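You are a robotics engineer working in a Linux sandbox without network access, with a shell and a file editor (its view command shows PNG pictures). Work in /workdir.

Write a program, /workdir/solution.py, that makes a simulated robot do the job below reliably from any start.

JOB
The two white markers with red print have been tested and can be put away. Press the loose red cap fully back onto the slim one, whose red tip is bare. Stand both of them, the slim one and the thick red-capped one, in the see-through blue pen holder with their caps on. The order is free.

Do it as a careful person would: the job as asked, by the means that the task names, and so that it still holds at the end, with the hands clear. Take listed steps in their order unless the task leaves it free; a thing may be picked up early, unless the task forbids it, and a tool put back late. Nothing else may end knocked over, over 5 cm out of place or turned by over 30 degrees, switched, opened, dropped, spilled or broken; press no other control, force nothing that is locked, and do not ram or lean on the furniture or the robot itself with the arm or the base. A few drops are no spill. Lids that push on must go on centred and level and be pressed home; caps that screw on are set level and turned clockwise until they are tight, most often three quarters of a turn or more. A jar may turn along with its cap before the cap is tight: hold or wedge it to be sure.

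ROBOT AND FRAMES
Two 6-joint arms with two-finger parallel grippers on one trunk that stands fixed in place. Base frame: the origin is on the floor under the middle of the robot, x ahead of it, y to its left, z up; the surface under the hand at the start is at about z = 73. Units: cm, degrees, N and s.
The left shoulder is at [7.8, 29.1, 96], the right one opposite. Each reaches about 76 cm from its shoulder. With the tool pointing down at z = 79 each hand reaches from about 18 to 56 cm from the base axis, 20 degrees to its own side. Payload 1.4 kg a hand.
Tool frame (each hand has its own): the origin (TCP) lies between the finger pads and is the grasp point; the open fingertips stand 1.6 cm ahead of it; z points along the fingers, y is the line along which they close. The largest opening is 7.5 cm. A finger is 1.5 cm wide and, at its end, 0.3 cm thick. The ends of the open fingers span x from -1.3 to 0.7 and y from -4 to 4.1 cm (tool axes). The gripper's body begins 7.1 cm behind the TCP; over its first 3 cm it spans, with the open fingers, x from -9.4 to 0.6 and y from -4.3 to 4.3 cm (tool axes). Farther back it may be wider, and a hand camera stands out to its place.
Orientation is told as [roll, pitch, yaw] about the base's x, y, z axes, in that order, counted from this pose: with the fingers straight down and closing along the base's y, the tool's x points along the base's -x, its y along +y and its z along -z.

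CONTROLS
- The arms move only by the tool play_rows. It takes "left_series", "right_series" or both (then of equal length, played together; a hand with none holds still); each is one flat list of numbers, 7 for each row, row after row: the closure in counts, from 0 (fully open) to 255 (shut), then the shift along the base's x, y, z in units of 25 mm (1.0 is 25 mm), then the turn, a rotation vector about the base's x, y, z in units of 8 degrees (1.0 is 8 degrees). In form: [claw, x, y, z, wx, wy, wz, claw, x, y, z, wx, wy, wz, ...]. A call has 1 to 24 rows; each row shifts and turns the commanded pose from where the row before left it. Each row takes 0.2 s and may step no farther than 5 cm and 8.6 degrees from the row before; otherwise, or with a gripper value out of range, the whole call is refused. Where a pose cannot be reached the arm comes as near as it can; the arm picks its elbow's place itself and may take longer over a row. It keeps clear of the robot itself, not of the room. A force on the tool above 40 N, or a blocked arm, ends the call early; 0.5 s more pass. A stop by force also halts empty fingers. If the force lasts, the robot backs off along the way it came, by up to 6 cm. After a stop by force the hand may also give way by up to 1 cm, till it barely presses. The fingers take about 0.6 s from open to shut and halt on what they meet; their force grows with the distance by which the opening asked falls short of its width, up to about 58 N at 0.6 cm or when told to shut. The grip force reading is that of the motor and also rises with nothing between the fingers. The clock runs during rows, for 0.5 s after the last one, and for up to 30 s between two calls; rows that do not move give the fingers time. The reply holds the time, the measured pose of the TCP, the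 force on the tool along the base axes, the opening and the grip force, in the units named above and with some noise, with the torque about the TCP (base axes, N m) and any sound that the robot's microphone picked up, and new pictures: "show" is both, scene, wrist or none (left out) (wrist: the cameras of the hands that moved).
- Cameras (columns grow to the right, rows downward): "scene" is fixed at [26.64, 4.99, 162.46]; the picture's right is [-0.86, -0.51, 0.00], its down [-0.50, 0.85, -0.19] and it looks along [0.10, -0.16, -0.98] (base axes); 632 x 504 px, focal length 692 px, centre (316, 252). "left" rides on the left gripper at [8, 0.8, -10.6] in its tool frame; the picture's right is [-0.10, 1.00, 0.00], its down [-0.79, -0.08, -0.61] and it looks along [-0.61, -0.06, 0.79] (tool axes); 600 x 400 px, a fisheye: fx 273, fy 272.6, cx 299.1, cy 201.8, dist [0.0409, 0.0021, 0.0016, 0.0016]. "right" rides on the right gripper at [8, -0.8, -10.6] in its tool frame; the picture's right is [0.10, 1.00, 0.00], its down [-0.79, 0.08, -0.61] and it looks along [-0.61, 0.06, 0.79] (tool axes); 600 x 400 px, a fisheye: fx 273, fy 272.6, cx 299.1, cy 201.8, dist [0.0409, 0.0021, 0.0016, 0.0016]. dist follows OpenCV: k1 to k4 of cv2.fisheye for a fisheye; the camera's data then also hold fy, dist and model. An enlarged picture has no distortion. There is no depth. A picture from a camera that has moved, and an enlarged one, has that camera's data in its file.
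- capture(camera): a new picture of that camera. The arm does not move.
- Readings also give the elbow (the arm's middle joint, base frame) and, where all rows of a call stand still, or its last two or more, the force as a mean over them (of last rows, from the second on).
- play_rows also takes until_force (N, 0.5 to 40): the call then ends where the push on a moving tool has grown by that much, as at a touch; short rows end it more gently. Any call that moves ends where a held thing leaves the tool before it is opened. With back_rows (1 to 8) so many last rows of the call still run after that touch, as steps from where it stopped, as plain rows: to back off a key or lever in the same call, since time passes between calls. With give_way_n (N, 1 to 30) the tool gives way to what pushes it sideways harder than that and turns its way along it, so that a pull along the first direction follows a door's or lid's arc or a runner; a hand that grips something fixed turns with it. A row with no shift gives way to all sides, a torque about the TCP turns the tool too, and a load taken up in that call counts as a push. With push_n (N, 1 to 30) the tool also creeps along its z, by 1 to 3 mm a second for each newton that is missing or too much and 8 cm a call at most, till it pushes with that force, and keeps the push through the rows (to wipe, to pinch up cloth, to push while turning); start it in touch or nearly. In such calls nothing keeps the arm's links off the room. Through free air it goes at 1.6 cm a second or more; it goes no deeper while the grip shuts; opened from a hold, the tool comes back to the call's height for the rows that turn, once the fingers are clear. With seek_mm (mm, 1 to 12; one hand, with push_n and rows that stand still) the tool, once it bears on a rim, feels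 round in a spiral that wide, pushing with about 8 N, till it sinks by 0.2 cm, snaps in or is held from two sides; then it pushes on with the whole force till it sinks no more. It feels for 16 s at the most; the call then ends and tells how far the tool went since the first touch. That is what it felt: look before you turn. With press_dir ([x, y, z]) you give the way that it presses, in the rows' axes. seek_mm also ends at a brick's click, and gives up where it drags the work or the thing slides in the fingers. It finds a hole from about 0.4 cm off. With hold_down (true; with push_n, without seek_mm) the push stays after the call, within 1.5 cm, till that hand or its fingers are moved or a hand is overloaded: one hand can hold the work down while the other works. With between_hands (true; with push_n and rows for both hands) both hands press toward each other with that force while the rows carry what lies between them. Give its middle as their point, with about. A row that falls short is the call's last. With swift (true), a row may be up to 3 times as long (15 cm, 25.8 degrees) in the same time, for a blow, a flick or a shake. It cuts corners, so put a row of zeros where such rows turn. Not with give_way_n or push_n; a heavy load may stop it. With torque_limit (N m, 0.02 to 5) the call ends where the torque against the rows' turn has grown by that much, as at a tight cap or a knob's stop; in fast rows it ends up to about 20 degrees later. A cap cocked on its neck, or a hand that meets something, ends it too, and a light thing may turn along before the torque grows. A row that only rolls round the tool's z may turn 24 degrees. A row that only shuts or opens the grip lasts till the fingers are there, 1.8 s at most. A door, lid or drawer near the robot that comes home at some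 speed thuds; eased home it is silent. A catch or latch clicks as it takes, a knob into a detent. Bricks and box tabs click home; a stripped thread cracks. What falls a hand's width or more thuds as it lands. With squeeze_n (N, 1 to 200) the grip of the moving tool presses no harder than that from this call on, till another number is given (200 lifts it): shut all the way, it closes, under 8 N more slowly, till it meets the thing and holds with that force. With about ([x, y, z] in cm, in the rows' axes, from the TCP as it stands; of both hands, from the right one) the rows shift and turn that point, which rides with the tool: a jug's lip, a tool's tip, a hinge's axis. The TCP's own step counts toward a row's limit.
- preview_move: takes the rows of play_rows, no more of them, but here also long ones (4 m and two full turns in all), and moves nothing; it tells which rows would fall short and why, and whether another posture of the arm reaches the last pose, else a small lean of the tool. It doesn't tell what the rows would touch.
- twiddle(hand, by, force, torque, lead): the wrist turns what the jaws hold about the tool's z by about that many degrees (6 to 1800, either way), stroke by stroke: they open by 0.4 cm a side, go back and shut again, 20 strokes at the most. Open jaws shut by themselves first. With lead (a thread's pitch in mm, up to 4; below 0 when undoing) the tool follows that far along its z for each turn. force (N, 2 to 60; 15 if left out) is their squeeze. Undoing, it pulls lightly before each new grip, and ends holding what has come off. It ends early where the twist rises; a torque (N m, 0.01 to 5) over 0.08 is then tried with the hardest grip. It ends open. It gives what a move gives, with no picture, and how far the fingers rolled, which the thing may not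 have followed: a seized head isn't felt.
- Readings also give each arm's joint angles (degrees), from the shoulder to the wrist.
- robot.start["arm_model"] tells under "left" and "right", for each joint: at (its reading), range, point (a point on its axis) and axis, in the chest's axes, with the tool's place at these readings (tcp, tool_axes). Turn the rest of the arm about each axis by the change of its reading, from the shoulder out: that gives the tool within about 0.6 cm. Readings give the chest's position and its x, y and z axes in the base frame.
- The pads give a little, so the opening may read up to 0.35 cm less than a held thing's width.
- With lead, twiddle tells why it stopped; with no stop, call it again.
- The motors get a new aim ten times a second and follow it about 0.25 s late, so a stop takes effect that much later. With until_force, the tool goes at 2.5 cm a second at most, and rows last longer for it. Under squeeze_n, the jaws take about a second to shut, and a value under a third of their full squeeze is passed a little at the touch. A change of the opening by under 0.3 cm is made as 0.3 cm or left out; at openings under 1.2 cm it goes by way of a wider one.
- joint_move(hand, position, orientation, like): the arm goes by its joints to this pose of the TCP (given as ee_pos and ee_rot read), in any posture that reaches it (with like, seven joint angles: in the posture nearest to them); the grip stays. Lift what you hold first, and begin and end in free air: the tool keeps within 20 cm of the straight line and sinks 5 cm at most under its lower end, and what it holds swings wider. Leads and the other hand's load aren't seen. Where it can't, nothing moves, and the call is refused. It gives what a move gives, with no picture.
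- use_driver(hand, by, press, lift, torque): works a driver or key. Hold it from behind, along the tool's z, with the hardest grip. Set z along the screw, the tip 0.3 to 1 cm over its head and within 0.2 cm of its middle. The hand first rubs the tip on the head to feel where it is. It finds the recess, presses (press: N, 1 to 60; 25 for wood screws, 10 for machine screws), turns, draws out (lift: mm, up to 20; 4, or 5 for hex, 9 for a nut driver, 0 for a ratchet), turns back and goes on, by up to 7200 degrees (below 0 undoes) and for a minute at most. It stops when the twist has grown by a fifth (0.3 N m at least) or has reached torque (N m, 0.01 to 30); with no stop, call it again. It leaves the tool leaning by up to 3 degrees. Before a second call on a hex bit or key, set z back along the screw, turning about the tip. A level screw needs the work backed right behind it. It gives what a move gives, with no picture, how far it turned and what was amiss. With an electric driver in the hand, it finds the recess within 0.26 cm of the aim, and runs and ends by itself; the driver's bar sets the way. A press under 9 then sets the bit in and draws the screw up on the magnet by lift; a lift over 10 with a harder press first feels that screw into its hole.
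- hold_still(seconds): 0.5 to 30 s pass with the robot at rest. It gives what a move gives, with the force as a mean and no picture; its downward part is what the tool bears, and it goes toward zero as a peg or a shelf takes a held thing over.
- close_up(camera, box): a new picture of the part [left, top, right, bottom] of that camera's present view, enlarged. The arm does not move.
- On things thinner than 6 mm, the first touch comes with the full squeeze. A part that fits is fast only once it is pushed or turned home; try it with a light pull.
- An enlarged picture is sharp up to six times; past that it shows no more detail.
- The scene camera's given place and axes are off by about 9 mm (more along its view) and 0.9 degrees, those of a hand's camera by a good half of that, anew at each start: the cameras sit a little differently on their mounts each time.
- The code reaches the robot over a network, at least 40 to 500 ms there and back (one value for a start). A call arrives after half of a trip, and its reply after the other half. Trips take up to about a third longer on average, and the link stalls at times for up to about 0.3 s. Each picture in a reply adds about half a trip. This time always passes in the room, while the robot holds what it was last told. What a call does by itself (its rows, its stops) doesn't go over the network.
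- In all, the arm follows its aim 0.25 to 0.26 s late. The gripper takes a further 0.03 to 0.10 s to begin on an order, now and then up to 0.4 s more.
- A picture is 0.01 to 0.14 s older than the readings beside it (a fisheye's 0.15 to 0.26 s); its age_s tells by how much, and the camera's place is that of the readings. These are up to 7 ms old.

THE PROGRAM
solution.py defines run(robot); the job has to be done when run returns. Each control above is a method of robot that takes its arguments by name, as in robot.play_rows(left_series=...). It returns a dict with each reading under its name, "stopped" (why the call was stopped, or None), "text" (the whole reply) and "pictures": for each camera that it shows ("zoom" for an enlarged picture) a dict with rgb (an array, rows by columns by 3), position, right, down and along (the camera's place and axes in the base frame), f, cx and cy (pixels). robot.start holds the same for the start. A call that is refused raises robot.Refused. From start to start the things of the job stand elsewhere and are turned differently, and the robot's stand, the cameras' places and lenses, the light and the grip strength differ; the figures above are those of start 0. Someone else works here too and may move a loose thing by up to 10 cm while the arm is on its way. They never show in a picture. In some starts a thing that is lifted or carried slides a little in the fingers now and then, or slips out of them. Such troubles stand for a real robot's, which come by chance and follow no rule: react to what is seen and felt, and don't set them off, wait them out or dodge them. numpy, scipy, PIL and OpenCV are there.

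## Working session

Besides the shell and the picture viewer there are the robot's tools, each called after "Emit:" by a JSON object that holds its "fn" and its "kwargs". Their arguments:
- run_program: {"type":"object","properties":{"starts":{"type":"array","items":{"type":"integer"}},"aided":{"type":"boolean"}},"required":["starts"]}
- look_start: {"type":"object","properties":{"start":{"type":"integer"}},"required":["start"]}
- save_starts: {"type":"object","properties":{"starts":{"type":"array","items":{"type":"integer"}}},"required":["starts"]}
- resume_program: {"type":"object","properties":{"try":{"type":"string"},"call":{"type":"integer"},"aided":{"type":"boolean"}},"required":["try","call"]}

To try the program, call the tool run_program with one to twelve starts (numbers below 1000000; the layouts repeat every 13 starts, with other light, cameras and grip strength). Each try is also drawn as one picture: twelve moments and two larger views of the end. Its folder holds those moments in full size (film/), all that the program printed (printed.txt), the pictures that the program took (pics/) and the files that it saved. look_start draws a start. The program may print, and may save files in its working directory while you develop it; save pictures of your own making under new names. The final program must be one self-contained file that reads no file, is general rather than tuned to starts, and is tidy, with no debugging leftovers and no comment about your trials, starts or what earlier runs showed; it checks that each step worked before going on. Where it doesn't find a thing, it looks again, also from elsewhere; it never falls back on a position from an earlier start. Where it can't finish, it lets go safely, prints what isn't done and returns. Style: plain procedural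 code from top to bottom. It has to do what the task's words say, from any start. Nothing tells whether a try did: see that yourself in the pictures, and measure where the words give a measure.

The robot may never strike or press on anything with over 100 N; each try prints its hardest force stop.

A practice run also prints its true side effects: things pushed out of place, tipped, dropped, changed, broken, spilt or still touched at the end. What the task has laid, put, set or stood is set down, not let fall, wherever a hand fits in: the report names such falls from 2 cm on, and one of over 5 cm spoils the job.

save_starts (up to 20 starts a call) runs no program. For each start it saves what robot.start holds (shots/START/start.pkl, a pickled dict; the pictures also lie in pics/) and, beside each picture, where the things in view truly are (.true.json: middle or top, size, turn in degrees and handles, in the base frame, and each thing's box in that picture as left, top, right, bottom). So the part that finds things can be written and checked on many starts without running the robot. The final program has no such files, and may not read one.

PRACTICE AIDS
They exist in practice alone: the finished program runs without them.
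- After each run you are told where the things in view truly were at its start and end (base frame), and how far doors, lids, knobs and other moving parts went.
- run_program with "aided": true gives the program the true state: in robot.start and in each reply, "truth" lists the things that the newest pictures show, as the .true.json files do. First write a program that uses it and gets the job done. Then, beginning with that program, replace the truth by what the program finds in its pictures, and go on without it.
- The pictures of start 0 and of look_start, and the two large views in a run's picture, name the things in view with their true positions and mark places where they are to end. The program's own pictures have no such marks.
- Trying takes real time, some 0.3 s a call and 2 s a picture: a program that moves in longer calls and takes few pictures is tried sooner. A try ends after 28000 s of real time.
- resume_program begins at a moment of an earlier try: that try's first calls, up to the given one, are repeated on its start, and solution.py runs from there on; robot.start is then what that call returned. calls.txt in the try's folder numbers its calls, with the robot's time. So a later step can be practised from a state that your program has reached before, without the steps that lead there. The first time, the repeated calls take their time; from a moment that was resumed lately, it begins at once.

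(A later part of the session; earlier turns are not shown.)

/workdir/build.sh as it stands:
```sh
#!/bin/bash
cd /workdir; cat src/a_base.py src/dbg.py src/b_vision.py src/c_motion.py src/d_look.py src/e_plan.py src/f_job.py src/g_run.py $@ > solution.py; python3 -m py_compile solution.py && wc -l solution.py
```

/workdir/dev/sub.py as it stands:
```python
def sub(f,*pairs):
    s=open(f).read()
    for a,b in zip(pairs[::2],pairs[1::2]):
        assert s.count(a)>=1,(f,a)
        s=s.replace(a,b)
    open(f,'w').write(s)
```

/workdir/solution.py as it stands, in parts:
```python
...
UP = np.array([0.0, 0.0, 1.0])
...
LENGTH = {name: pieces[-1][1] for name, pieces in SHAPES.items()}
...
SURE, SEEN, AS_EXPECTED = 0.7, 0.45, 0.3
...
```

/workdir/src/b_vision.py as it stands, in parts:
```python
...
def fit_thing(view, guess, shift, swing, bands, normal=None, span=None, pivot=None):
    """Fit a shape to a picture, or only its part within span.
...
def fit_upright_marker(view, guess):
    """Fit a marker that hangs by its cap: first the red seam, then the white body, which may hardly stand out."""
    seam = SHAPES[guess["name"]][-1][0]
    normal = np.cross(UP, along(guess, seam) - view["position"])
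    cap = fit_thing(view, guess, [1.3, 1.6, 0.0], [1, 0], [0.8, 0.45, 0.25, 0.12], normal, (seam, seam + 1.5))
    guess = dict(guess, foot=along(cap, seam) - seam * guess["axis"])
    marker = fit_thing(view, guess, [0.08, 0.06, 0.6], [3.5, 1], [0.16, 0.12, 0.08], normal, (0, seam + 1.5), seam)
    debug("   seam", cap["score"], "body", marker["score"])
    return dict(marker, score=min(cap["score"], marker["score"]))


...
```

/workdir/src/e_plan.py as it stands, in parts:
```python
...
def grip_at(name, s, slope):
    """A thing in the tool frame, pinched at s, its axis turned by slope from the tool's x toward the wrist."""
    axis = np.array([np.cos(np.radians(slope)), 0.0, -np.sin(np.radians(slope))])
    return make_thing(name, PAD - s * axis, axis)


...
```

```bash
cd /workdir && cat src/c_motion.py src/d_look.py
```

```text
# ---------------------------------------------------------------- the arms

PAD = np.array([-0.3, 0.0, 1.0])  # tool frame: where the fingertips hold a round thing
OPENING = 4.0  # of the fingers, to take a thing or let it go


def link_angles(arm, pose):
    """The six angles of the arm's links for a pose of the tool; NaN out of reach."""
    p, R = pose
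    wrist = p + R @ arm["wrist"] - arm["base"]
    bearing = np.arctan2(wrist[1], wrist[0])
    out = np.array([np.cos(bearing), np.sin(bearing), 0.0])
    z = R[:, 2]
    pitch = np.arctan2(z @ out, z[2]) % (2 * np.pi)
    upper, fore, last = arm["links"]
    r, h = wrist @ out - arm["shoulder"] - last * np.sin(pitch), wrist[2] - last * np.cos(pitch)
    d = np.hypot(r, h)
    if not abs(upper - fore) < d < upper + fore:
        return np.full(6, np.nan)
    shoulder = np.arctan2(r, h) - np.arccos((upper ** 2 + d ** 2 - fore ** 2) / (2 * upper * d))
    elbow = np.pi - np.arccos((upper ** 2 + fore ** 2 - d ** 2) / (2 * upper * fore))
    unrolled = out * np.cos(pitch) - UP * np.sin(pitch)
    swing = np.arcsin(np.clip(z[1] * out[0] - z[0] * out[1], -1, 1))
    roll = np.arctan2(-unrolled @ R[:, 1], unrolled @ R[:, 0])
    return np.degrees([bearing, shoulder, elbow, pitch - shoulder - elbow, swing, roll])


def make_arm(start, hand):
    model = start["arm_model"][hand]
    chest, origin = np.array(start["chest axes"]).T, np.array(start["chest position"])
    points = np.array(model["point"])[JOINTS] @ chest.T + origin
    axes = unit(np.array(model["axis"])[JOINTS] @ chest.T)
    pose = chest @ model["tcp"] + origin, Rotation.from_matrix(chest @ np.array(model["tool_axes"]).T).as_matrix()
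    wrist, z = points[5] + axes[5] * ((points[4] - points[5]) @ axes[5]), pose[1][:, 2]
    arm = {"at": np.array(model["at"])[JOINTS], "range": np.array(model["range"])[JOINTS], "points": points,
           "axes": axes, "pose": pose, "wrist": pose[1].T @ (wrist - pose[0]),
           "base": np.r_[points[0, :2], points[1, 2]], "shoulder": np.linalg.norm((points[1] - points[0])[:2]),
           "links": np.linalg.norm(np.diff([points[1], points[2], points[3], wrist], axis=0), axis=1),
           "sign": np.sign([axes[0, 2], 1, 1, 1, axes[4] @ np.cross(z, axes[1]), axes[5] @ z])}
    arm["zero"] = arm["at"] - arm["sign"] * link_angles(arm, pose)
    return arm


def joints_for(hand, pose):
    arm = state["arm"][hand]
    return arm["zero"] + arm["sign"] * link_angles(arm, pose)


def chain(hand, joints):
    """The tool's pose at these joint angles, and each joint's place and axis."""
    arm = state["arm"][hand]
    turns = Rotation.from_rotvec(arm["axes"] * np.radians(joints - arm["at"])[:, None]).as_matrix()
    R, t, points, axes = np.eye(3), np.zeros(3), [], []
    for point, axis, Q in zip(arm["points"], arm["axes"], turns):
        points.append(R @ point + t)
        axes.append(R @ axis)
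        R, t = R @ Q, t + R @ (point - Q @ point)
    return (R @ arm["pose"][0] + t, R @ arm["pose"][1]), np.array(points), np.array(axes)


def joint_margin(hand, pose):
    """Degrees to the nearest joint limit or to a stretched elbow."""
    joints, limits = joints_for(hand, pose), state["arm"][hand]["range"]
    margins = np.minimum(joints - limits[:, 0], limits[:, 1] - joints) - [0, 0, 24, 0, 0, 0]
    return -99.0 if np.isnan(margins).any() else float(margins.min())


def hand_pose(hand):
    reply = state["reply"]
    R = Rotation.from_euler("xyz", reply[hand + "_ee_rot"], degrees=True).as_matrix() @ DOWN
    return np.array(reply[hand + "_ee_pos"], float), R


def joint_lag(hand):
    """By how much each joint's aim leads the joint."""
    return joints_for(hand, state["aim"][hand]) - joints_for(hand, hand_pose(hand))


def nudged(hand, pose, degrees):
    """The pose with each joint turned on by so much."""
    joints = joints_for(hand, pose)
    if np.isnan(joints).any():
        return pose
    (p0, R0), (p, R) = chain(hand, joints)[0], chain(hand, joints + degrees)[0]
    return pose[0] + p - p0, R @ R0.T @ pose[1]


def finger_gap(hand):
    return float(state["reply"][hand + "_finger_gap"])


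def in_hand(hand):
    """The held thing in the base frame."""
    return to_base(state["held"][hand], hand_pose(hand))


def raised(pose, height):
    return pose[0] + UP * height, pose[1]


def other_hand(hand):
    return HANDS[1 - HANDS.index(hand)]


# ---------------------------------------------------------------- keeping clear

def hand_spheres(gap, held=None):
    """The hand as spheres (x, y, z, radius) in the tool frame; the first two are the fingertips."""
    finger = [(-0.3, 1.0, 0.3), (0.0, -0.5, 0.5), (-1.2, -0.5, 0.5), (-0.1, -2.3, 0.75), (-2.6, -2.3, 0.6),
              (-0.4, -4.2, 1.05), (-2.6, -4.2, 1.0), (-4.8, -4.2, 0.9)] + [(x, -6.1, 1.3) for x in (-0.6, -3.1, -5.6, -8.1)]
    spheres = [(x, side * (gap / 2 + r), z, r) for x, z, r in finger for side in (-1, 1)]
    spheres += [(x, y, -8.4, 1.5) for x in (-0.8, -3.2, -5.6, -8.0) for y in (-2.9, 0, 2.9)]
    spheres += [(-4.4, 0, -12, 3.5), (-4.4, 0, -16.6, 5), (-4.4, 0, -23, 6), (2, 0, -12.5, 1.3), (5, 0, -12, 1.3), (8.6, 0, -11.4, 2.4)]
    if held:
        spheres += [(*along(held, s), RADIUS[held["name"]]) for s in np.linspace(0.5, LENGTH[held["name"]] - 0.5, 7)]
    return np.array(spheres)


def placed_spheres(spheres, pose):
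    return pose[0] + spheres[:, :3] @ pose[1].T, spheres[:, 3]


def arm_spheres(hand, pose, spheres):
    """The hand's spheres placed at a pose, with more for the forearm and the wrist."""
    points, radii = placed_spheres(spheres, pose)
    places = chain(hand, np.nan_to_num(joints_for(hand, pose)))[1]
    return np.r_[points, np.linspace(places[2], places[3], 5), places[4:5]], np.r_[radii, 7.5, 7.5, 7.5, 6.5, 5.5, 6.0]


def outside(out, over):
    """The distance to a block for points so far out from its side and over its top."""
    return np.where((out > 0) & (over > 0), np.hypot(out, over), np.maximum(out, over))


def clearance(points, radii, ignore=None):
    """The least distance from these spheres to the robot's plate, the wall, the holder and the job's things."""
    distances = [outside(points[:, 0] - PLATE_EDGE, points[:, 2] - PLATE_TOP), points[:, 1] - RIGHT_LIMIT]
    if state["holder"]:
        top = state["holder"]["top"]
        distances.append(outside(np.linalg.norm((points - top)[:, :2], axis=1) - HOLDER_RADIUS, points[:, 2] - RIM))
        for offset in state["stored"].values():
            distances.append(segment_distance(points, top + offset, top + offset + 1.7 * UP) - 2.0)
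    for name, thing in state["things"].items():
        if name != ignore:
            distances.append(segment_distance(points, *ends(thing)) - RADIUS[name])
    return float(np.min(np.array(distances) - radii))


def distance_between(first, second):
    """The least distance between two sets of placed spheres."""
    return float(np.min(np.linalg.norm(first[0][:, None] - second[0], axis=2) - first[1][:, None] - second[1]))


# ---------------------------------------------------------------- moving

def play(hand, poses, rest=0, **options):
    """Take the aim through these poses, a row for each. False if the arm stopped short or lost what it held."""
    rows, (p0, R0) = [], state["aim"][hand]
    for p, R in poses:
        rows.append([state["claw"][hand], *((p - p0) / 2.5), *(turn_vector(R @ R0.T) / 8)])
        p0, R0 = p, R
    rows += [[state["claw"][hand], 0, 0, 0, 0, 0, 0]] * rest
    for i in range(0, len(rows), 24):
        series = [float(v) for row in rows[i:i + 24] for v in row]
        reply = state["reply"] = state["robot"].play_rows(**{hand + "_series": series}, **options)
        state["snapped"] |= "snap" in reply["text"]
        state["aim"][hand] = poses[min(i + 24, len(poses)) - 1] if poses else (p0, R0)
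        debug_reply(hand, reply)
        dropped = [side for side in HANDS if state["held"][side] and finger_gap(side) < 0.6]
        for side in dropped:
            state["held"][side] = None
            debug("DROPPED", side)
        if reply["stopped"] or "out of reach" in reply["text"]:
            state["aim"][hand] = nudged(hand, hand_pose(hand), state["slack"][hand].mean(0))
            return False
        if dropped:
            return False
    return True


def line(start, end, step):
    """Poses along the straight line from start to end, at most step apart."""
    shift, swing = end[0] - start[0], turn_vector(end[1] @ start[1].T)
    n = int(max(np.linalg.norm(shift) / step, np.linalg.norm(swing) / 6)) + 1
    return [(start[0] + shift * i / n, Rotation.from_rotvec(np.radians(swing) * i / n).as_matrix() @ start[1])
            for i in range(1, n + 1)]


def push(hand, lead, pose):
    """Let each joint's aim lead its angle for the pose by so many degrees."""
    return play(hand, line(state["aim"][hand], nudged(hand, pose, lead), 1.0))


def relax(hand):
    """Stop pressing on what the hand touches."""
    return push(hand, state["slack"][hand].mean(0), hand_pose(hand))


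def steer(hand, pose, step=1.0):
    """Move the hand straight to the pose.

    Friction holds a joint until its aim leads it by the slack, which differs between the two ways of turning.
    The slack is taken up first, and measured anew from how the joints followed."""
    start, lag, (low, high) = hand_pose(hand), joint_lag(hand), state["slack"][hand]
    before = joints_for(hand, start)
    way = joints_for(hand, pose) - before
    if np.isnan(way + lag).any():
        return False
    lead = np.where(way > 0.05, high, np.where(way < -0.05, low, np.clip(lag, low, high)))
    aims = line(state["aim"][hand], nudged(hand, start, lead), 3.0) if np.abs(lead - lag).max() > 0.3 else []
    if not play(hand, aims + [nudged(hand, stop, lead) for stop in line(start, pose, step)]):
        return False
    moved, lag = joints_for(hand, hand_pose(hand)) - before, joint_lag(hand)
    state["slack"][hand] = np.array([np.fmin(np.where(moved < -0.1, lag, low), lag), np.fmax(np.where(moved > 0.1, lag, high), lag)])
    debug_steer(hand, pose, start)
    return True


def settle(hand, pose, tolerance=0.15, tries=3):
    """Steer the hand till it is at the pose. False if something is in the way."""
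    for _ in range(tries):
        p, R = hand_pose(hand)
        if np.linalg.norm(pose[0] - p) < tolerance and np.linalg.norm(turn_vector(pose[1] @ R.T)) < 8 * tolerance:
            break
        if not steer(hand, pose) or np.linalg.norm(state["aim"][hand][0] - hand_pose(hand)[0]) > 3.0:
            return False
    return True


def rise(hand, height, step=1.5):
    return steer(hand, raised(hand_pose(hand), height), step)


def lower(hand, pose, beyond, axis=UP, step=0.4):
    """Go down the axis to the pose and at most `beyond` farther, till something bears the hand.

    Returns how far above the pose the hand came to rest; None if the arm was stopped."""
    height, held_up, free_slack = (hand_pose(hand)[0] - pose[0]) @ axis, 0.0, state["slack"][hand]
    while height > -beyond and held_up < 1.1 * step:
        if not steer(hand, (pose[0] + (height - step) * axis, pose[1])):
            return None
        before, height = height, (hand_pose(hand)[0] - pose[0]) @ axis
        held_up = max(0.0, held_up + 0.7 * step - max(0.0, before - height))
        if held_up == 0:
            free_slack = state["slack"][hand]
    state["slack"][hand] = free_slack
    return float(height)


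def pressing_lead(hand, point, force):
    """By how much each joint's aim has to lead for the hand to press at a point with that force (N)."""
    _, places, axes = chain(hand, joints_for(hand, hand_pose(hand)))
    twist = np.degrees(np.cross(axes, (point - places) / 100) @ force / STIFFNESS)
    low, high = state["slack"][hand]
    return twist + low + (high - low) * ramp(twist, -0.3, 0.3)


def set_opening(hand, gap):
    """The fingers go to this opening with the hand's next move."""
    state["claw"][hand] = 255 * max(0.0, 1 - gap / 7.5)


def grip(hand, gap, squeeze=200):
    """Open the fingers to gap, or shut them with 0."""
    set_opening(hand, gap)
    play(hand, [], 2, squeeze_n=squeeze)


def joint_path(hand, poses):
    """Row-sized steps from pose to pose, even in the joints; None if one is out of reach."""
    path = []
    for a, b in zip(poses, poses[1:]):
        qa, qb = joints_for(hand, a), joints_for(hand, b)
        if np.isnan(qa + qb).any():
            return None
        if np.abs(qb - qa).max() < 0.01:
            continue
        n = int(max(np.abs(qb - qa).max() / 9, np.linalg.norm(b[0] - a[0]) / 3.5)) + 1
        while True:
            leg = [chain(hand, qa + (qb - qa) * i / n)[0] for i in range(1, n)] + [b]
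            if all(np.linalg.norm(d[0] - c[0]) < 3.8 and np.trace(d[1] @ c[1].T) > 1 + 2 * np.cos(np.radians(8.4))
                   for c, d in zip([a] + leg, leg)):
                break
            n += 1 + n // 10
        path += leg
    return path


def lifted(hand, pose, spheres, floor):
    """The pose raised till all of the hand is above floor, drawn toward the shoulder if reach needs it."""
    points, radii = placed_spheres(spheres, pose)
    p, R = raised(pose, max(0.0, floor - np.min(points[:, 2] - radii)))
    inward = unit(across(state["arm"][hand]["base"] - p, UP))
    options = [(p + inward * d, R) for d in (0, 2, 4, 7, 10, 14, -3, -6)]
    return next((o for o in options if joint_margin(hand, o) > 0), pose)


def parking_pose(hand):
    side = 1 if hand == "left" else -1
    place = [31.0, side * 24.0, 88.0] if state["held"][hand] else [25.0, side * 30.0, 95.0]
    return np.array(place), turn([0, 1, 0], -10) @ DOWN


def travel(hand, goal):
    """Go to a pose over the things on the desk, by the shortest of a few ways that keeps clear."""
    if joint_margin(hand, goal) < 0:
        return False
    start, other = state["aim"][hand], other_hand(hand)
    spheres = hand_spheres(max(finger_gap(hand), 7.5 * (1 - state["claw"][hand] / 255)), state["held"][hand])
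    neighbour = arm_spheres(other, hand_pose(other), hand_spheres(finger_gap(other), state["held"][other]))

    def room(pose):
        points, radii = placed_spheres(spheres, pose)
        return np.array([clearance(points, radii), distance_between(arm_spheres(hand, pose, spheres), neighbour),
                         np.min(points[:, 2] - radii) - DESK - 6])

    wanted = np.minimum(3.0, np.minimum(room(start), room(goal)) - 0.3)
    best, best_room = None, -np.inf
    for floor, detour in [(9, 0), (13, 0), (18, 0), (24, 0), (18, 1)]:
        stops = [start, lifted(hand, start, spheres, DESK + floor)] + [raised(parking_pose(hand), 6)] * detour
        path = joint_path(hand, stops + [lifted(hand, goal, spheres, DESK + floor), goal])
        if path is not None:
            spare = min(np.min(room(pose) - wanted) for pose in [start] + path)
            if spare > best_room:
                best, best_room = path, spare
            if spare >= 0:
                break
    debug("travel", hand, goal[0], "rows", best and len(best), "spare", best_room)
    if best_room < -1.5 or not play(hand, best):
        return False
    if len(best) > 1:
        last_way = joints_for(hand, best[-1]) - joints_for(hand, best[-2])
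        width = np.clip(np.diff(state["slack"][hand], axis=0)[0], 0.5 * SLACK, 2 * SLACK)
        state["slack"][hand] = np.nan_to_num(joint_lag(hand) + width * (np.array([[0], [1]]) - ramp(last_way, -0.5, 0.5)))
    return True


def park(hand):
    if not state["held"][hand]:
        set_opening(hand, max(OPENING, finger_gap(hand)))
    if np.linalg.norm(state["aim"][hand][0] - parking_pose(hand)[0]) > 1 and not travel(hand, parking_pose(hand)):
        rise(hand, 5)
        travel(hand, parking_pose(hand))


# ---------------------------------------------------------------- looking

def look(camera):
    reply = state["robot"].capture(camera=camera)
    debug_count(reply)
    return make_view(reply["pictures"][camera])


def camera_view(camera, pose=None):
    """A camera's data as it stands now, or with its hand at that pose."""
    view = state["cameras"][camera]
    if camera not in HANDS:
        return view
    (p, R), (offset, axes) = pose or hand_pose(camera), state["lens"][camera]
    right, down, ahead = axes @ R.T
    return dict(view, position=p + R @ offset, right=right, down=down, along=ahead)


def look_closely(camera, points, margin):
    """An enlarged view of these points, with margin (cm) all round; the plain view if they fill it."""
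    view, points = camera_view(camera), np.array(points)
    pixels, size = project(view, points), np.array(view["rgb"].shape[1::-1])
    pad = margin / pixel_size(view, points.mean(0))
    low, high = np.maximum(pixels.min(0) - pad, 0), np.minimum(pixels.max(0) + pad, size)
    if np.min(high - low) < 12 or np.max(high - low) > 330:
        return look(camera)
    reply = state["robot"].close_up(camera=camera, box=[int(v) for v in (*low, *high)])
    debug_count(reply)
    return make_view(reply["pictures"]["zoom"])


def viewing_pose(hand, target, bearing, slope, distance):
    """The pose from which the hand's camera sees the target along that bearing, looking down at that slope."""
    def sight(degrees):
        return heading(bearing) * np.cos(np.radians(degrees)) - UP * np.sin(np.radians(degrees))

    offset, axes = state["lens"][hand]
    ahead, right = sight(slope - 20), heading(bearing + 90)
    R = Rotation.from_matrix(np.array([right, np.cross(ahead, right), ahead]).T @ axes).as_matrix()
    return target - distance * sight(slope) - R @ offset, R


def on_desk(thing, view):
    """The thing slid along the line of sight to where it rests on the desk."""
    name, ray = thing["name"], middle(thing) - view["position"]
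    height, axis = (LENGTH[name] / 2, UP) if stands(thing) else (RADIUS[name], unit(across(thing["axis"], UP)))
    centre = view["position"] + ray * (DESK + height - view["position"][2]) / ray[2]
    return make_thing(name, centre - axis * LENGTH[name] / 2, axis, thing["score"])


def is_taken(view, guess):
    """Is the guess's red part just the sight of another thing that is known?"""
    pixel = project(view, along(guess, LENGTH[guess["name"]] - (0.4 if guess["name"] == "bare" else 2.1)))
    known = [ends(thing) for thing in state["things"].values()]
    known += [ends(in_hand(hand)) for hand in HANDS if state["held"][hand]]
    reaches = [1.3] * len(known)
    if state["stored"] and state["holder"]:
        known.append([state["holder"]["top"] - 8 * UP, state["holder"]["top"] + 2 * UP])
        reaches.append(HOLDER_RADIUS)
    return any(segment_distance(pixel, *project(view, line)) * pixel_size(view, line[1]) < reach
               for line, reach in zip(known, reaches))


def find_thing(camera, view, name):
    """The thing as it lies or stands on the desk; None if this camera does not show it."""
    guesses = rough_guesses(view, name, False) + (rough_guesses(view, name, True) if name == "cap" else [])
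    guesses = sorted((g for g in guesses if g["score"] > 0.2 and not is_taken(view, g)), key=lambda g: -g["score"])
    fits = []
    for guess in guesses[:4]:
        if fits and max(fit["score"] for fit in fits) > SURE:
            break
        close = look_closely(camera, ends(guess), 2.5)
        fit = fit_thing(close, guess, [0.6, 0.5, 0.8], [2 if stands(guess) else 6, 2], [0.4, 0.2, 0.1])
        fits.append(on_desk(mouth_first(close, fit) if name == "cap" and not stands(fit) else fit, close))
        debug("   find", camera, "rough", guess["score"], show(fits[-1]))
    return max((fit for fit in fits if fit["score"] > SEEN), key=lambda fit: fit["score"], default=None)


def find_holder(camera, view):
    for spot in blue_spots(view):
        close = look_closely(camera, [spot], 9)
        holder = fit_holder(close, spot, 4, 3 if camera in HANDS else 0.7)
        debug("   holder", holder)
        if holder["score"] > SEEN:
            ray = holder["top"] - close["position"]
            return dict(holder, top=holder["top"] + ray * (RIM - holder["top"][2]) / ray[2])
    return None


def lookouts():
    """Poses from which the hands' cameras see the working part of the desk."""
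    return [(hand, viewing_pose(hand, np.array([x, y, DESK]), bearing, 60, 32))
            for hand, x, y, bearing in [("right", 46, -12, 20), ("left", 46, 8, -25), ("right", 56, -8, 25), ("left", 54, 18, -10)]]


def survey(names, wanted):
    """Look for the holder and these things with the scene camera; if a wanted one is missing, with the hands' too."""
    for hand in HANDS:
        park(hand)
    state["things"], state["holder"] = {}, None
    for camera, pose in [("scene", None)] + lookouts():
        if pose and not travel(camera, pose):
            continue
        view = look(camera)
        state["holder"] = state["holder"] or find_holder(camera, view)
        for name in names:
            thing = state["things"].get(name) or find_thing(camera, view, name)
            if thing:
                state["things"][name] = thing
        if pose:
            park(camera)
        else:
            state["free"] = free_desk(view, state["things"].values())
        if state["holder"] and all(name in state["things"] for name in wanted):
            return


def check_grip(hand, sideways=0.07):
    """Measure how the held thing sits in the fingers. False if it is not there."""
    if not state["held"][hand]:
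        return False
    pose = hand_pose(hand)
    guess = to_base(state["held"][hand], pose)
    view = look_closely(hand, ends(guess), 2)
    fit = fit_thing(view, guess, [0.6, sideways, 0.25], [6 * sideways, 3], [0.4, 0.2, 0.1, 0.05], normal=pose[1][:, 1])
    debug("   grip", hand, state["held"][hand], "->", to_tool(fit, pose), "gap", finger_gap(hand))
    if fit["score"] > AS_EXPECTED:
        state["held"][hand] = to_tool(fit, pose)
    return fit["score"] > AS_EXPECTED


def offset_by_sights(sights, doubt):
    """How one upright thing is offset from another and how it leans from it, out of two views.

    Each sight (line of sight, offset, lean) counts only across its line. doubt draws the lean toward none."""
    rows, offsets, leans = [], [], []
    for ray, offset, lean in sights:
        _, upward, sideways = frame(unit(ray), UP).T
        rows += [sideways, 0.3 * upward]
        offsets += [row @ offset for row in rows[-2:]]
        leans.append(sideways @ lean)
    offset = np.linalg.lstsq(np.array(rows), np.array(offsets), rcond=None)[0]
    lean = np.linalg.lstsq(np.r_[rows[::2], doubt * np.eye(3)], np.r_[leans, 0, 0, 0], rcond=None)[0]
    debug("   offset", offset, "resid", np.array(rows) @ offset - offsets, "tilts", np.degrees(leans), "lean", np.degrees(lean))
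    return offset, lean
```

```bash
cd /workdir && cat src/e_plan.py src/g_run.py
```

```text
# ---------------------------------------------------------------- choosing grips and places

def grip_at(name, s, slope):
    """A thing in the tool frame, pinched at s, its axis turned by slope from the tool's x toward the wrist."""
    axis = np.array([np.cos(np.radians(slope)), 0.0, -np.sin(np.radians(slope))])
    return make_thing(name, PAD - s * axis, axis)


def placing_pose(held, foot, axis, side):
    """The tool's pose that puts the held thing there, with the fingers closing along side."""
    R = frame(axis, side) @ frame(held["axis"], [0, 1, 0]).T
    return foot - R @ held["foot"], R


def closing_sides(held, thing):
    """Directions in which the fingers may close on a thing on the desk, each with a cost."""
    if stands(thing):
        return [(0.0, side) for side in heading(np.arange(0, 360, 10.0))]
    level = np.cross(thing["axis"], UP) * np.sign(held["axis"][0])
    return [(abs(roll) / 25, turn(thing["axis"], roll) @ level) for roll in (0, -10, 10)]


def free_room(points):
    """The least distance from these points to where the desk is not bare."""
    cells = np.clip((2 * np.array(points)[:, :2] + [0, 100]).astype(int), 0, np.array(state["free"].shape) - 1)
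    return float(state["free"][cells[:, 0], cells[:, 1]].min())


def risk(hand, pose, rise, spheres, ignore=None):
    """How cramped the hand is at the pose, and its joints up to `rise` over it; infinite where it cannot be."""
    joints = joint_margin(hand, pose)
    if joints < 2:
        return np.inf
    points, radii = placed_spheres(spheres, pose)
    margins = np.array([(min(joints, joint_margin(hand, raised(pose, rise))) - 2) / 5,
                        (clearance(points, radii, ignore) - 0.2) / 0.8,
                        (np.min((points[:, 2] - radii)[6:]) - DESK - 0.2) / 0.8])
    return float(np.exp(-margins).sum()) if margins.min() > 0 else np.inf


def cheapest(options):
    """The option whose first item, its cost, is least; None if none is feasible. After failures the choice varies."""
    return min((option for option in options if option[0] < np.inf), default=None,
               key=lambda option: option[0] + 0.5 * state["failures"] * state["dice"].random())


def best_grasp(thing, grips):
    """Of the grips (cost, hand, thing in the tool frame), the easiest here: cost, hand, grip and closing side."""
    spheres, options = hand_spheres(OPENING), []
    for later, hand, held in grips:
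        for extra, side in closing_sides(held, thing):
            pose = placing_pose(held, thing["foot"], thing["axis"], side)
            cost = later + extra + risk(hand, pose, 7, spheres, thing["name"])
            if cost < np.inf:
                options.append((cost + 0.5 * np.exp(-free_room(placed_spheres(spheres[:2], pose)[0])), hand, held, side))
    return cheapest(options)


def best_place(hand, grips):
    """Where to put the held thing down so that it can be taken with one of the grips: cost and tool pose."""
    held, spheres, options = state["held"][hand], hand_spheres(OPENING), []
    name, standing = held["name"], abs(held["axis"][2]) > 0.85
    for centre in level_grid(np.arange(29, 47, 4.0), np.arange(-18, 19, 4.0), DESK).reshape(-1, 3):
        for axis in [UP] if standing else heading(np.arange(0, 360, 30.0)):
            thing = make_thing(name, centre if standing else centre + RADIUS[name] * UP - axis * LENGTH[name] / 2, axis)
            points = np.linspace(*ends(thing), 6)
            room = min(free_room(points) + 1, clearance(points, np.zeros(6)))
            for extra, side in closing_sides(held, thing)[::3] * (room > 1):
                pose = placing_pose(held, thing["foot"], axis, side)
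                cost = risk(hand, pose, 5, spheres) + 2 * np.exp(1 - room / 1.5)
                options.append((cost + np.linalg.norm(pose[0] - hand_pose(hand)[0]) / 200, pose, thing))
    ranked = []
    for cost, pose, thing in sorted((o for o in options if o[0] < np.inf), key=lambda option: option[0])[:120]:
        again = best_grasp(thing, grips)
        ranked.append((cost + (again[0] if again else 5 + angle(thing["axis"], [0, -1, 0]) / 30), pose))
    return cheapest(ranked)


def compartments(holder):
    """Offsets from the holder's axis to the middle of each of its empty compartments."""
    offsets = 2.46 * heading(holder["spin"] + (SPOKES + np.r_[SPOKES[1:], 360]) / 2)
    return [o for o in offsets if all(np.linalg.norm(o - used) > 1.8 for used in state["stored"].values())]


def best_insertion(hand, held):
    """How to stand the held marker in the holder: cost, the compartment's offset and the closing side."""
    spheres, options = hand_spheres(OPENING - 1), []
    inward = heading(-65.0 if hand == "left" else 65.0)  # fingers that point this way leave room for the other hand to watch
    for offset in compartments(state["holder"]):
        foot = state["holder"]["top"] + offset - (RIM - HOLDER_FLOOR) * UP
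        for side in heading(np.arange(0, 360, 10.0)):
            pose = placing_pose(held, foot, UP, side)
            cost = risk(hand, pose, 17, spheres)
            if cost < np.inf:
                cost += 0.5 * risk(hand, (pose[0] - 5 * pose[1][:, 2], pose[1]), 4, spheres)
                cost += 0.6 * (1 - pose[1][:, 2] @ inward) + 0.03 * (2.46 - offset @ pose[1][:, 2]) * (not state["stored"])
                options.append((cost, offset, side))
    return cheapest(options)


def storing_grips(name):
    """Grips by the cap's end that let a hand stand the marker in the holder."""
    grips = [(hand, grip_at(name, LENGTH[name] - 1.4, slope)) for hand in HANDS for slope in (156, 164, 172)]
    plans = [best_insertion(hand, held) for hand, held in grips]
    return [(plan[0], *grip) for plan, grip in zip(plans, grips) if plan]


def best_lookouts(hand, working_pose):
    """Two poses, well apart, from which the hand's camera watches the other hand work over the holder, with their cost."""
    worker, spheres, choices = other_hand(hand), hand_spheres(7.5), []
    busy = [arm_spheres(worker, raised(working_pose, -drop), hand_spheres(OPENING, state["held"][worker])) for drop in (0, 13)]
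    ahead = unit(across(working_pose[1][:, 2], UP))
    for bearing in np.arange(-110, 111, 10.0):
        options = []
        for slope in (30, 38, 46, 54):
            for distance in (26, 30, 34, 40):
                pose = viewing_pose(hand, state["holder"]["top"], bearing, slope, distance)
                cost = risk(hand, pose, 0, spheres)
                if cost < np.inf:
                    room = min(distance_between(arm_spheres(hand, pose, spheres), arm) for arm in busy)
                    cost += np.exp((3 - room) / 1.5) + (heading(bearing) @ ahead) ** 4 + distance / 30 + abs(slope - 36) / 50
                    options.append((cost if room > 3 else np.inf, bearing, pose))
        choices += filter(None, [cheapest(options)])
    return cheapest([(a[0] + b[0] + 0.6 / np.sin(np.radians(a[1] - b[1])) ** 2, a[2], b[2])
                     for a in choices for b in choices if 20 <= a[1] - b[1] <= 120])


def best_capping():
    """Where the right hand stands the marker and how the left brings the cap: cost, spot and both closing sides."""
    marker, cap = state["held"]["right"], state["held"]["left"]
    spheres, options = hand_spheres(1.2), []
    cap_sides = np.arange(-55, -29, 5.0) if abs(cap["axis"][2]) > 0.85 else np.arange(135, 180, 5.0)
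    for spot in level_grid(np.arange(27, 40, 2.0), np.arange(-8, 11, 2.0), DESK).reshape(-1, 3):
        if np.linalg.norm((spot - state["arm"]["right"]["base"])[:2]) < 36:
            continue  # the right elbow would rise into the left hand's way
        for marker_side in heading(np.arange(18, 31, 4.0)):
            below = placing_pose(marker, spot, UP, marker_side)
            cost = risk("right", below, 4, spheres) + np.exp(1.5 - free_room([spot]))
            cost += 0.5 * np.exp(-free_room([below[0] + below[1] @ [-9.4, 0, -7.1]]) / 2)
            for cap_side in heading(cap_sides) if cost < np.inf else []:
                above = placing_pose(cap, spot + SHOULDER * UP, UP, cap_side)
                room = distance_between(placed_spheres(spheres, below), placed_spheres(spheres, above))
                options.append((cost + risk("left", above, 8, spheres) + 2 * np.exp(-room), spot, marker_side, cap_side))
    return cheapest(options)


# ---------------------------------------------------------------- the job

def begin(robot):
    start = robot.start
    state.clear()
    state.update(robot=robot, reply=start, cameras=start["pictures"], things={}, holder=None, free=None,
                 stored={}, capped=False, snapped=False, failures=0, dice=np.random.default_rng(0),
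                 arm={}, aim={}, slack={}, claw={}, lens={}, held=dict.fromkeys(HANDS))
    for hand in HANDS:
        picture = start["pictures"][hand]
        p, R = state["aim"][hand] = hand_pose(hand)
        state["arm"][hand] = make_arm(start, hand)
        state["slack"][hand] = np.array([-SLACK, SLACK]) / 2
        state["claw"][hand] = 0
        state["lens"][hand] = R.T @ (picture["position"] - p), camera_axes(picture) @ R


def attempt(tries, step, *arguments):
    """Try a step till it works, so many times at most."""
    for failures in range(tries):
        state["failures"] = failures
        try:
            if step(*arguments):
                return True
        except state["robot"].Refused as refusal:
            print("A call was refused:", refusal)
        debug("FAILED", step.__name__, arguments)
    return False


def empty_hands():
    """Put down what the hands still hold: on a free part of the desk, else right below."""
    for hand in HANDS:
        if state["held"][hand] and not attempt(3, put_down, hand, []):
            lowest = min(end[2] for end in ends(in_hand(hand)))
            set_down(hand, raised(hand_pose(hand), DESK + 0.5 - lowest))
        park(hand)


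def run(robot):
    begin(robot)
    for _ in range(ROUNDS):
        if "thick" not in state["stored"]:
            attempt(TRIES, store_marker, "thick")
            empty_hands()
        if not state["capped"] and not attempt(TRIES, cap_marker):
            empty_hands()
        if state["capped"] and "slim" not in state["stored"]:
            attempt(TRIES, store_marker, "slim")
            empty_hands()
        look_for_strays(list(state["stored"]))
        if len(state["stored"]) == 2:
            break
    debug_truth("red ink", "slim permanent marker cap", "pen holder")
    if not state["capped"]:
        print("Not done: the cap is not on the slim marker.")
    for name in ("thick", "slim"):
        if name not in state["stored"]:
            print(f"Not done: the {name} marker does not stand in the holder.")
```

```bash
cd /workdir && cat src/f_job.py
```

```text
# ---------------------------------------------------------------- taking and putting down

def pick(hand, held, side):
    """Take a thing off the desk with that grip, guided by the hand's camera."""
    name = held["name"]
    thing = state["things"][name]
    set_opening(hand, OPENING)
    if not travel(hand, raised(placing_pose(held, thing["foot"], thing["axis"], side), 7)):
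        return False
    for spread, bands in [(1.3, [0.9, 0.5, 0.25, 0.12]), (0.4, [0.4, 0.2, 0.1, 0.06])]:
        view = look_closely(hand, ends(thing), 2.5 + 2 * spread)
        thing = fit_thing(view, thing, [spread, spread, 0.6] if not stands(thing) else [0.6, spread, spread],
                          [3, 3] if stands(thing) else [2 + 2 * spread, 2], bands)
        debug("   pick", show(thing), "at", hand_pose(hand)[0])
        if thing["score"] < SEEN:
            return False
        pose = placing_pose(held, thing["foot"], thing["axis"], side)
        if not steer(hand, raised(pose, 3 if spread > 1 else 1.5), 1.5):
            return False
    if not settle(hand, raised(pose, 1.5), 0.25, 2):
        return False
    if stands(thing):
        arrived = steer(hand, pose) and settle(hand, pose, 0.2, 2)
        grip(hand, 0 if arrived else OPENING, 20)
    else:
        height = lower(hand, pose, 1.3)
        debug("   touch", height)
        arrived = height is not None and height < 1.0 and relax(hand)
    if arrived:
        grip(hand, 0)
    debug("   gap", finger_gap(hand))
    if not arrived or abs(finger_gap(hand) - 2 * RADIUS[name] + 0.1) > 0.35:
        grip(hand, OPENING)
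        rise(hand, 5)
        return False
    del state["things"][name]
    state["held"][hand] = held
    rise(hand, 4.5)
    if state["held"][hand] and not check_grip(hand, 0.25):
        set_down(hand, pose)
    return state["held"][hand] is not None


def set_down(hand, pose):
    """From just above the pose, lower the held thing till the desk bears it, let go and rise."""
    steer(hand, raised(pose, 1.8))
    height = lower(hand, pose, 1.5)
    debug("   set down", height)
    relax(hand)
    state["held"][hand] = None
    grip(hand, OPENING)
    rise(hand, 5)


def put_down(hand, grips):
    """Put the held thing on a free part of the desk, if possible where one of the grips can take it."""
    place = best_place(hand, grips)
    debug("put down", place and place[0])
    if place and travel(hand, raised(place[1], 4)):
        set_down(hand, place[1])
    return not state["held"][hand]


def take(name, grips):
    """Take the thing with one of the grips. Where none can reach it, lay it better for the next attempt."""
    thing = state["things"][name]
    grasp = best_grasp(thing, grips)
    debug("take", name, grasp)
    if grasp:
        return pick(*grasp[1:])
    holds = [(2.6, 100), (2.6, 112)] if stands(thing) else [(LENGTH[name] * part, slope) for part in (0.35, 0.5, 0.65)
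                                                           for slope in (-15, 0, 20, 160, 180, 195)]
    grasp = best_grasp(thing, [(0.0, hand, grip_at(name, *hold)) for hand in HANDS if not state["held"][hand] for hold in holds])
    debug("stage", name, grasp)
    if grasp and pick(*grasp[1:]):
        put_down(grasp[1], grips)
    return False


def holding(name):
    """The hand that holds the thing, if any."""
    return next((hand for hand in HANDS if state["held"][hand] and state["held"][hand]["name"] == name), None)


def find_again(wanted, others=()):
    """Survey the desk for all that should lie on it, then for others. True if the holder and the wanted things are known."""
    names = [name for name in ("thick", "slim") if name not in state["stored"] and (name == "thick" or state["capped"])]
    names += [] if state["capped"] else ["bare", "cap"]
    survey([name for name in (*names, *others) if not holding(name)], [name for name in wanted if not holding(name)])
    debug("SURVEY", state["holder"] and state["holder"]["top"], [show(t) for t in state["things"].values()])
    debug_truth("red ink", "slim permanent marker cap", "pen holder")
    return state["holder"] is not None and all(name in state["things"] or holding(name) for name in wanted)


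# ---------------------------------------------------------------- the cap onto the slim marker

def take_marker_and_cap():
    """The cap into the left hand and the bare marker into the right."""
    if not find_again(["bare", "cap"]):
        return False
    if not holding("cap"):
        holds = [(2.6, 112), (2.6, 118)] if stands(state["things"]["cap"]) else [(3.0, 20), (3.0, 28)]
        if not take("cap", [(0.3 * i, "left", grip_at("cap", *hold)) for i, hold in enumerate(holds)]):
            return False
        park("left")
    if not holding("bare"):
        take("bare", [(0.0, "right", grip_at("bare", 7.5, 20))])
    return holding("cap") == "left" and holding("bare") == "right"


def stand_marker(spot, side):
    """Stand the bare marker on its butt, still in the right hand, so that the desk takes the push."""
    if not (travel("right", raised(placing_pose(state["held"]["right"], spot, UP, side), 3)) and check_grip("right")):
        return False
    pose = placing_pose(state["held"]["right"], spot, UP, side)
    height = lower("right", pose, 1.5) if steer("right", raised(pose, 1.5)) else None
    debug("stand", height)
    return height is not None and abs(height) < 1.5


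def bring_cap(side):
    """Bring the cap roughly over the nib, by the left hand's camera. Returns the marker as that camera has it."""
    marker = in_hand("right")
    pose = placing_pose(state["held"]["left"], along(marker, NIB + 3), UP, side)
    beyond = unit(across(-pose[1][:, 0], UP))  # from here the cap does not hide the nib from the camera
    if not (travel("left", (pose[0] + 1.2 * beyond, pose[1])) and check_grip("left")):
        return None
    view = look_closely("left", [along(marker, 8), along(marker, NIB)], 5)
    normal = np.cross(UP, along(marker, NIB) - view["position"])
    marker = fit_thing(view, marker, [0.9, 1.6, 1.6], [4, 2], [0.25, 0.15, 0.08, 0.05], normal, TIP)
    debug("   nib for left", show(marker), "for right", show(in_hand("right")))
    if marker["score"] < SEEN:
        return None
    pose = placing_pose(state["held"]["left"], along(marker, NIB + 2.2), UP, side)
    return marker if settle("left", pose, 0.3, 2) else None


def sight_of_cap(camera, marker, cap, spread):
    """The marker as that hand's camera sees it, and the sight of the cap's mouth from the nib; None if either is not seen.

    What the camera's own hand holds is well known; the other thing is searched within spread."""
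    view = look_closely(camera, [along(marker, 8.5), along(cap, 3)], 1 + 2 * spread)
    normal = np.cross(UP, along(marker, NIB) - view["position"])
    own, foreign = ([0.2, 0.15, 0.1], [1.5, 1]), ([spread] * 3, [4, 2])
    bands = [0.25, 0.15, 0.08, 0.04]
    marker = fit_thing(view, marker, *(own if camera == "right" else foreign), bands, normal, TIP)
    cap = fit_thing(view, cap, *(own if camera == "left" else foreign), bands, normal, (0, 1.9))
    debug("   sight", camera, show(marker), show(cap))
    if min(marker["score"], cap["score"]) < SEEN:
        return None
    nib = along(marker, NIB)
    return marker, ((nib if camera == "left" else cap["foot"]) - view["position"], cap["foot"] - nib, cap["axis"] - marker["axis"])


def align_cap(marker_for_left, side):
    """Bring the cap's mouth just over the nib. Returns the left tool's pose for the cap home; None if it fails."""
    cap = in_hand("left")
    cap["foot"] += along(in_hand("right"), NIB) - along(marker_for_left, NIB)
    for spread in (0.7, 0.35, 0.35, 0.35, 0.35, 0.35):
        right = sight_of_cap("right", in_hand("right"), cap, spread)
        left = sight_of_cap("left", marker_for_left, in_hand("left"), 0.35)
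        if not (right and left):
            return None
        marker, marker_for_left = right[0], left[0]
        offset, lean = offset_by_sights([right[1], left[1]], 0.1)
        cap = make_thing("cap", along(marker, NIB) + offset, marker["axis"] + lean)
        held = to_tool(cap, hand_pose("left"))
        miss, gap = np.linalg.norm(across(offset, marker["axis"])), offset @ marker["axis"]
        debug("align", "miss", miss, "gap", gap, "angle", angle(cap["axis"], marker["axis"]))
        debug_truth("red ink slim permanent marker", "slim permanent marker cap")
        if gap < 1.4 and miss < 0.25 and angle(cap["axis"], marker["axis"]) < 4:
            state["held"]["right"] = to_tool(marker, hand_pose("right"))
            return placing_pose(held, along(marker, SHOULDER), marker["axis"], side)
        if not settle("left", placing_pose(held, along(marker, NIB + 1), marker["axis"], side), 0.1):
            return None
        cap = to_base(held, hand_pose("left"))
    return None


def press_cap(axis):
    """Push the cap along the marker's axis, harder step by step till it is heard to snap, and ease off again."""
    start, mouth, drift = hand_pose("left"), in_hand("left")["foot"], np.zeros(3)
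    for force in (6, 12, 18, 24, 30):
        offset = start[0] - hand_pose("left")[0]
        drift += 0.5 * across(offset, axis)
        pose = start[0] + drift - axis * (offset @ axis), start[1]
        if state["snapped"] or not push("left", pressing_lead("left", mouth, -force * axis), pose):
            break
        debug("   press", force, hand_pose("left")[0] - start[0], turn_vector(hand_pose("left")[1] @ start[1].T), "F", state["reply"]["left_ft_force"], "R", hand_pose("right")[0])
    debug_truth("red ink slim permanent marker", "slim permanent marker cap")
    push("left", state["slack"]["left"].mean(0), start)


def cap_on_marker():
    """The cap, if the right hand's camera shows it sitting on the marker that this hand holds."""
    marker = in_hand("right")
    guess = make_thing("cap", along(marker, SHOULDER + 0.3), marker["axis"])
    view = look_closely("right", [along(marker, 8), along(guess, CAP_LENGTH)], 1)
    normal = np.cross(UP, guess["foot"] - view["position"])
    cap = fit_thing(view, guess, [0.5, 0.1, 0.0], [2, 0], [0.4, 0.2, 0.1, 0.05], normal, (0, 1.2))
    debug("   seat", show(cap), (cap["foot"] - marker["foot"]) @ marker["axis"])
    return cap if cap["score"] > SEEN else None


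def cap_marker():
    """One attempt to press the cap onto the slim marker and lay that down."""
    plan = take_marker_and_cap() and best_capping()
    debug("capping", plan)
    if not plan:
        return False
    _, spot, marker_side, cap_side = plan
    if not stand_marker(spot, marker_side):
        return False
    debug_save("align", plan=plan)
    marker = bring_cap(cap_side)
    home = marker and align_cap(marker, cap_side)
    state["snapped"] = False
    if home:
        axis = in_hand("right")["axis"]
        height = lower("left", home, 1.4, axis)
        debug("   slid", height)
        if height is not None and abs(height) < 1.4 and holding("cap"):
            press_cap(axis)
    state["capped"] = bool(state["snapped"] and holding("bare") and cap_on_marker())
    if state["capped"]:
        state["held"] = {"left": None, "right": dict(state["held"]["right"], name="slim")}
        grip("left", OPENING)
    rise("left", 5.5, 1.0)
    if state["capped"]:
        park("left")
        put_down("right", storing_grips("slim"))
    return state["capped"]


# ---------------------------------------------------------------- a marker into the holder

def sight_of_holder(hand, offset):
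    """The other hand's sight of the carried marker's butt from a compartment's mouth; None if it does not see both."""
    marker, known = in_hand(hand), state["holder"]
    view = look_closely(other_hand(hand), [known["top"], along(marker, 9)], 7)
    holder = fit_holder(view, known["top"], 5, 3, known["spin"])
    guess = dict(marker, foot=marker["foot"] + 0.5 * (holder["top"] - known["top"]))
    normal = np.cross(UP, marker["foot"] - view["position"])
    seen = fit_thing(view, guess, [1.2, 1.6, 1.2], [4, 2], [0.8, 0.45, 0.25, 0.12, 0.08], normal, (0, 11.0))
    debug("   watch", holder, show(seen), "own", show(marker))
    debug_truth("red ink", "pen holder")
    if min(holder["score"], seen["score"]) < AS_EXPECTED or np.linalg.norm(seen["foot"] - holder["top"]) > 11:
        return None
    upright = aligning(holder["axis"], UP)
    offset = turn(UP, holder["spin"] - known["spin"]) @ offset
    return upright @ (seen["foot"] - view["position"]), upright @ (seen["foot"] - holder["top"]) - offset, upright @ seen["axis"] - UP


def enter_holder(hand, offset, side, lookouts):
    """Bring the marker's butt through a compartment's mouth. Returns the tool's pose for the butt at the rim, or None."""
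    for _ in range(3):
        sights = [travel(other_hand(hand), pose) and sight_of_holder(hand, offset) for pose in lookouts]
        if not all(sights) or not state["held"][hand]:
            return None
        lookouts = lookouts[::-1]
        miss, lean = offset_by_sights(sights, 0.4)
        butt = in_hand(hand)["foot"]
        if np.linalg.norm((butt - miss - state["holder"]["top"] - offset)[:2]) > 4:
            return None
        held = to_tool(make_thing(state["held"][hand]["name"], butt, UP + lean), hand_pose(hand))
        pose = placing_pose(held, butt - miss, UP, side)
        if not (steer(hand, raised(pose, max(miss[2], 1.5))) and settle(hand, raised(pose, 1.5), 0.25, 2)):
            return None
        sight = state["held"][hand] and sight_of_holder(hand, offset)
        if not sight:
            return None
        expected = to_base(held, hand_pose(hand))["foot"] - to_base(held, pose)["foot"]
        surprise = across(sight[1] - expected, unit(sight[0]))
        debug("enter", "miss", miss, "surprise", surprise)
        if np.linalg.norm(surprise) < 0.9:
            pose = pose[0] - surprise, pose[1]
            height = lower(hand, pose, 1.5, UP, 0.5)
            debug("   rim", height)
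            debug_truth("red ink", "pen holder")
            if height is None or height < -1.5:
                return height and pose
            rise(hand, 2)
    return None


def stand_in_holder(hand, bottom):
    """Lower the marker to the holder's floor, let go and draw back. False if it does not get down."""
    for height in (6.5, 4, 1.5):
        if not steer(hand, raised(bottom, height)) or hand_pose(hand)[0][2] > bottom[0][2] + height + 0.8:
            break
    height = lower(hand, bottom, 1.5)
    debug("   floor", height)
    debug_truth("red ink", "pen holder")
    if state["held"][hand] and hand_pose(hand)[0][2] > bottom[0][2] + 1.8:
        return False
    relax(hand)
    state["held"][hand] = None
    grip(hand, OPENING - 0.8)
    p, R = hand_pose(hand)
    steer(hand, (p - 5 * R[:, 2] + UP, R))
    return True


def seen_in_holder(camera, name):
    """Does the camera show the marker's cap standing out of its compartment?"""
    top = state["holder"]["top"]
    guess = make_thing(name, top + state["stored"][name] - (RIM - HOLDER_FLOOR) * UP, UP)
    view = look_closely(camera, [top, top + 4 * UP], 7)
    normal = np.cross(UP, top - view["position"])
    fit = fit_thing(view, guess, [1.2, 1.8, 1.0], [8, 5], [0.9, 0.5, 0.25, 0.12], normal, (10.3, LENGTH[name]))
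    debug("   in holder", camera, show(fit))
    return fit["score"] > SEEN


def store_marker(name):
    """One attempt to stand a capped marker in the holder."""
    if not find_again([name]):
        return False
    if not holding(name) and not take(name, storing_grips(name)):
        return False
    hand = holding(name)
    watcher = other_hand(hand)
    plan = best_insertion(hand, state["held"][hand])
    debug("insertion", hand, plan)
    if plan:
        _, offset, side = plan
        over = placing_pose(state["held"][hand], state["holder"]["top"] + offset + (6 if state["stored"] else 4) * UP, UP, side)
        plan = best_lookouts(watcher, over)
        debug("lookouts", plan and [plan[0], plan[1][0], plan[2][0]])
    if not plan:
        put_down(hand, storing_grips(name))
        return False
    if not (travel(hand, over) and check_grip(hand)):
        return False
    debug_save("insert", plan=plan)
    set_opening(watcher, 7.5)
    at_rim = enter_holder(hand, offset, side, plan[1:])
    released = at_rim and stand_in_holder(hand, raised(at_rim, HOLDER_FLOOR - RIM))
    if released:
        state["stored"][name] = offset
    elif state["held"][hand]:
        rise(hand, max(0.0, over[0][2] - hand_pose(hand)[0][2]))
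    confirmed = released and seen_in_holder(watcher, name)
    park(watcher)
    return confirmed or (released and name not in look_for_strays([name]))


def look_for_strays(names):
    """Which of these markers lie on the desk after all? They no longer count as stored."""
    find_again([], names)
    strays = [name for name in names if name in state["things"]]
    for name in strays:
        del state["stored"][name]
    return strays
```

```bash
cd /workdir && cat dev/sub.py && python - <<'E'
exec(open('dev/sub.py').read())
sub('src/b_vision.py','''    return dict(marker, score=min(cap["score"], marker["score"]))''','''    return dict(marker, score=cap["score"])''')
sub('src/f_job.py','''    guess = dict(marker, foot=marker["foot"] + 0.5 * (holder["top"] - known["top"]))
    normal = np.cross(UP, marker["foot"] - view["position"])
    seen = fit_thing(view, guess, [1.2, 1.6, 1.2], [4, 2], [0.8, 0.45, 0.25, 0.12, 0.08], normal, (0, 11.0))
''','''    seen = fit_upright_marker(view, dict(marker, foot=marker["foot"] + 0.5 * (holder["top"] - known["top"])))
''','''    if min(holder["score"], seen["score"]) < AS_EXPECTED or np.linalg.norm(seen["foot"] - holder["top"]) > 11:''',
'''    if holder["score"] < AS_EXPECTED or seen["score"] < SEEN or np.linalg.norm(seen["foot"] - holder["top"]) > 11:''',
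'height < 1.0 and relax','height < 1.4 and relax')
sub('src/e_plan.py','grip_at(name, LENGTH[name] - 1.4, slope)','grip_at(name, 12.2, slope)', 'abs(slope - 36) / 50','abs(slope - 42) / 40')
E
./build.sh && wc -l solution.py
```

```text
def sub(f,*pairs):
    s=open(f).read()
    for a,b in zip(pairs[::2],pairs[1::2]):
        assert s.count(a)>=1,(f,a)
        s=s.replace(a,b)
    open(f,'w').write(s)
1592 solution.py
1592 solution.py
```

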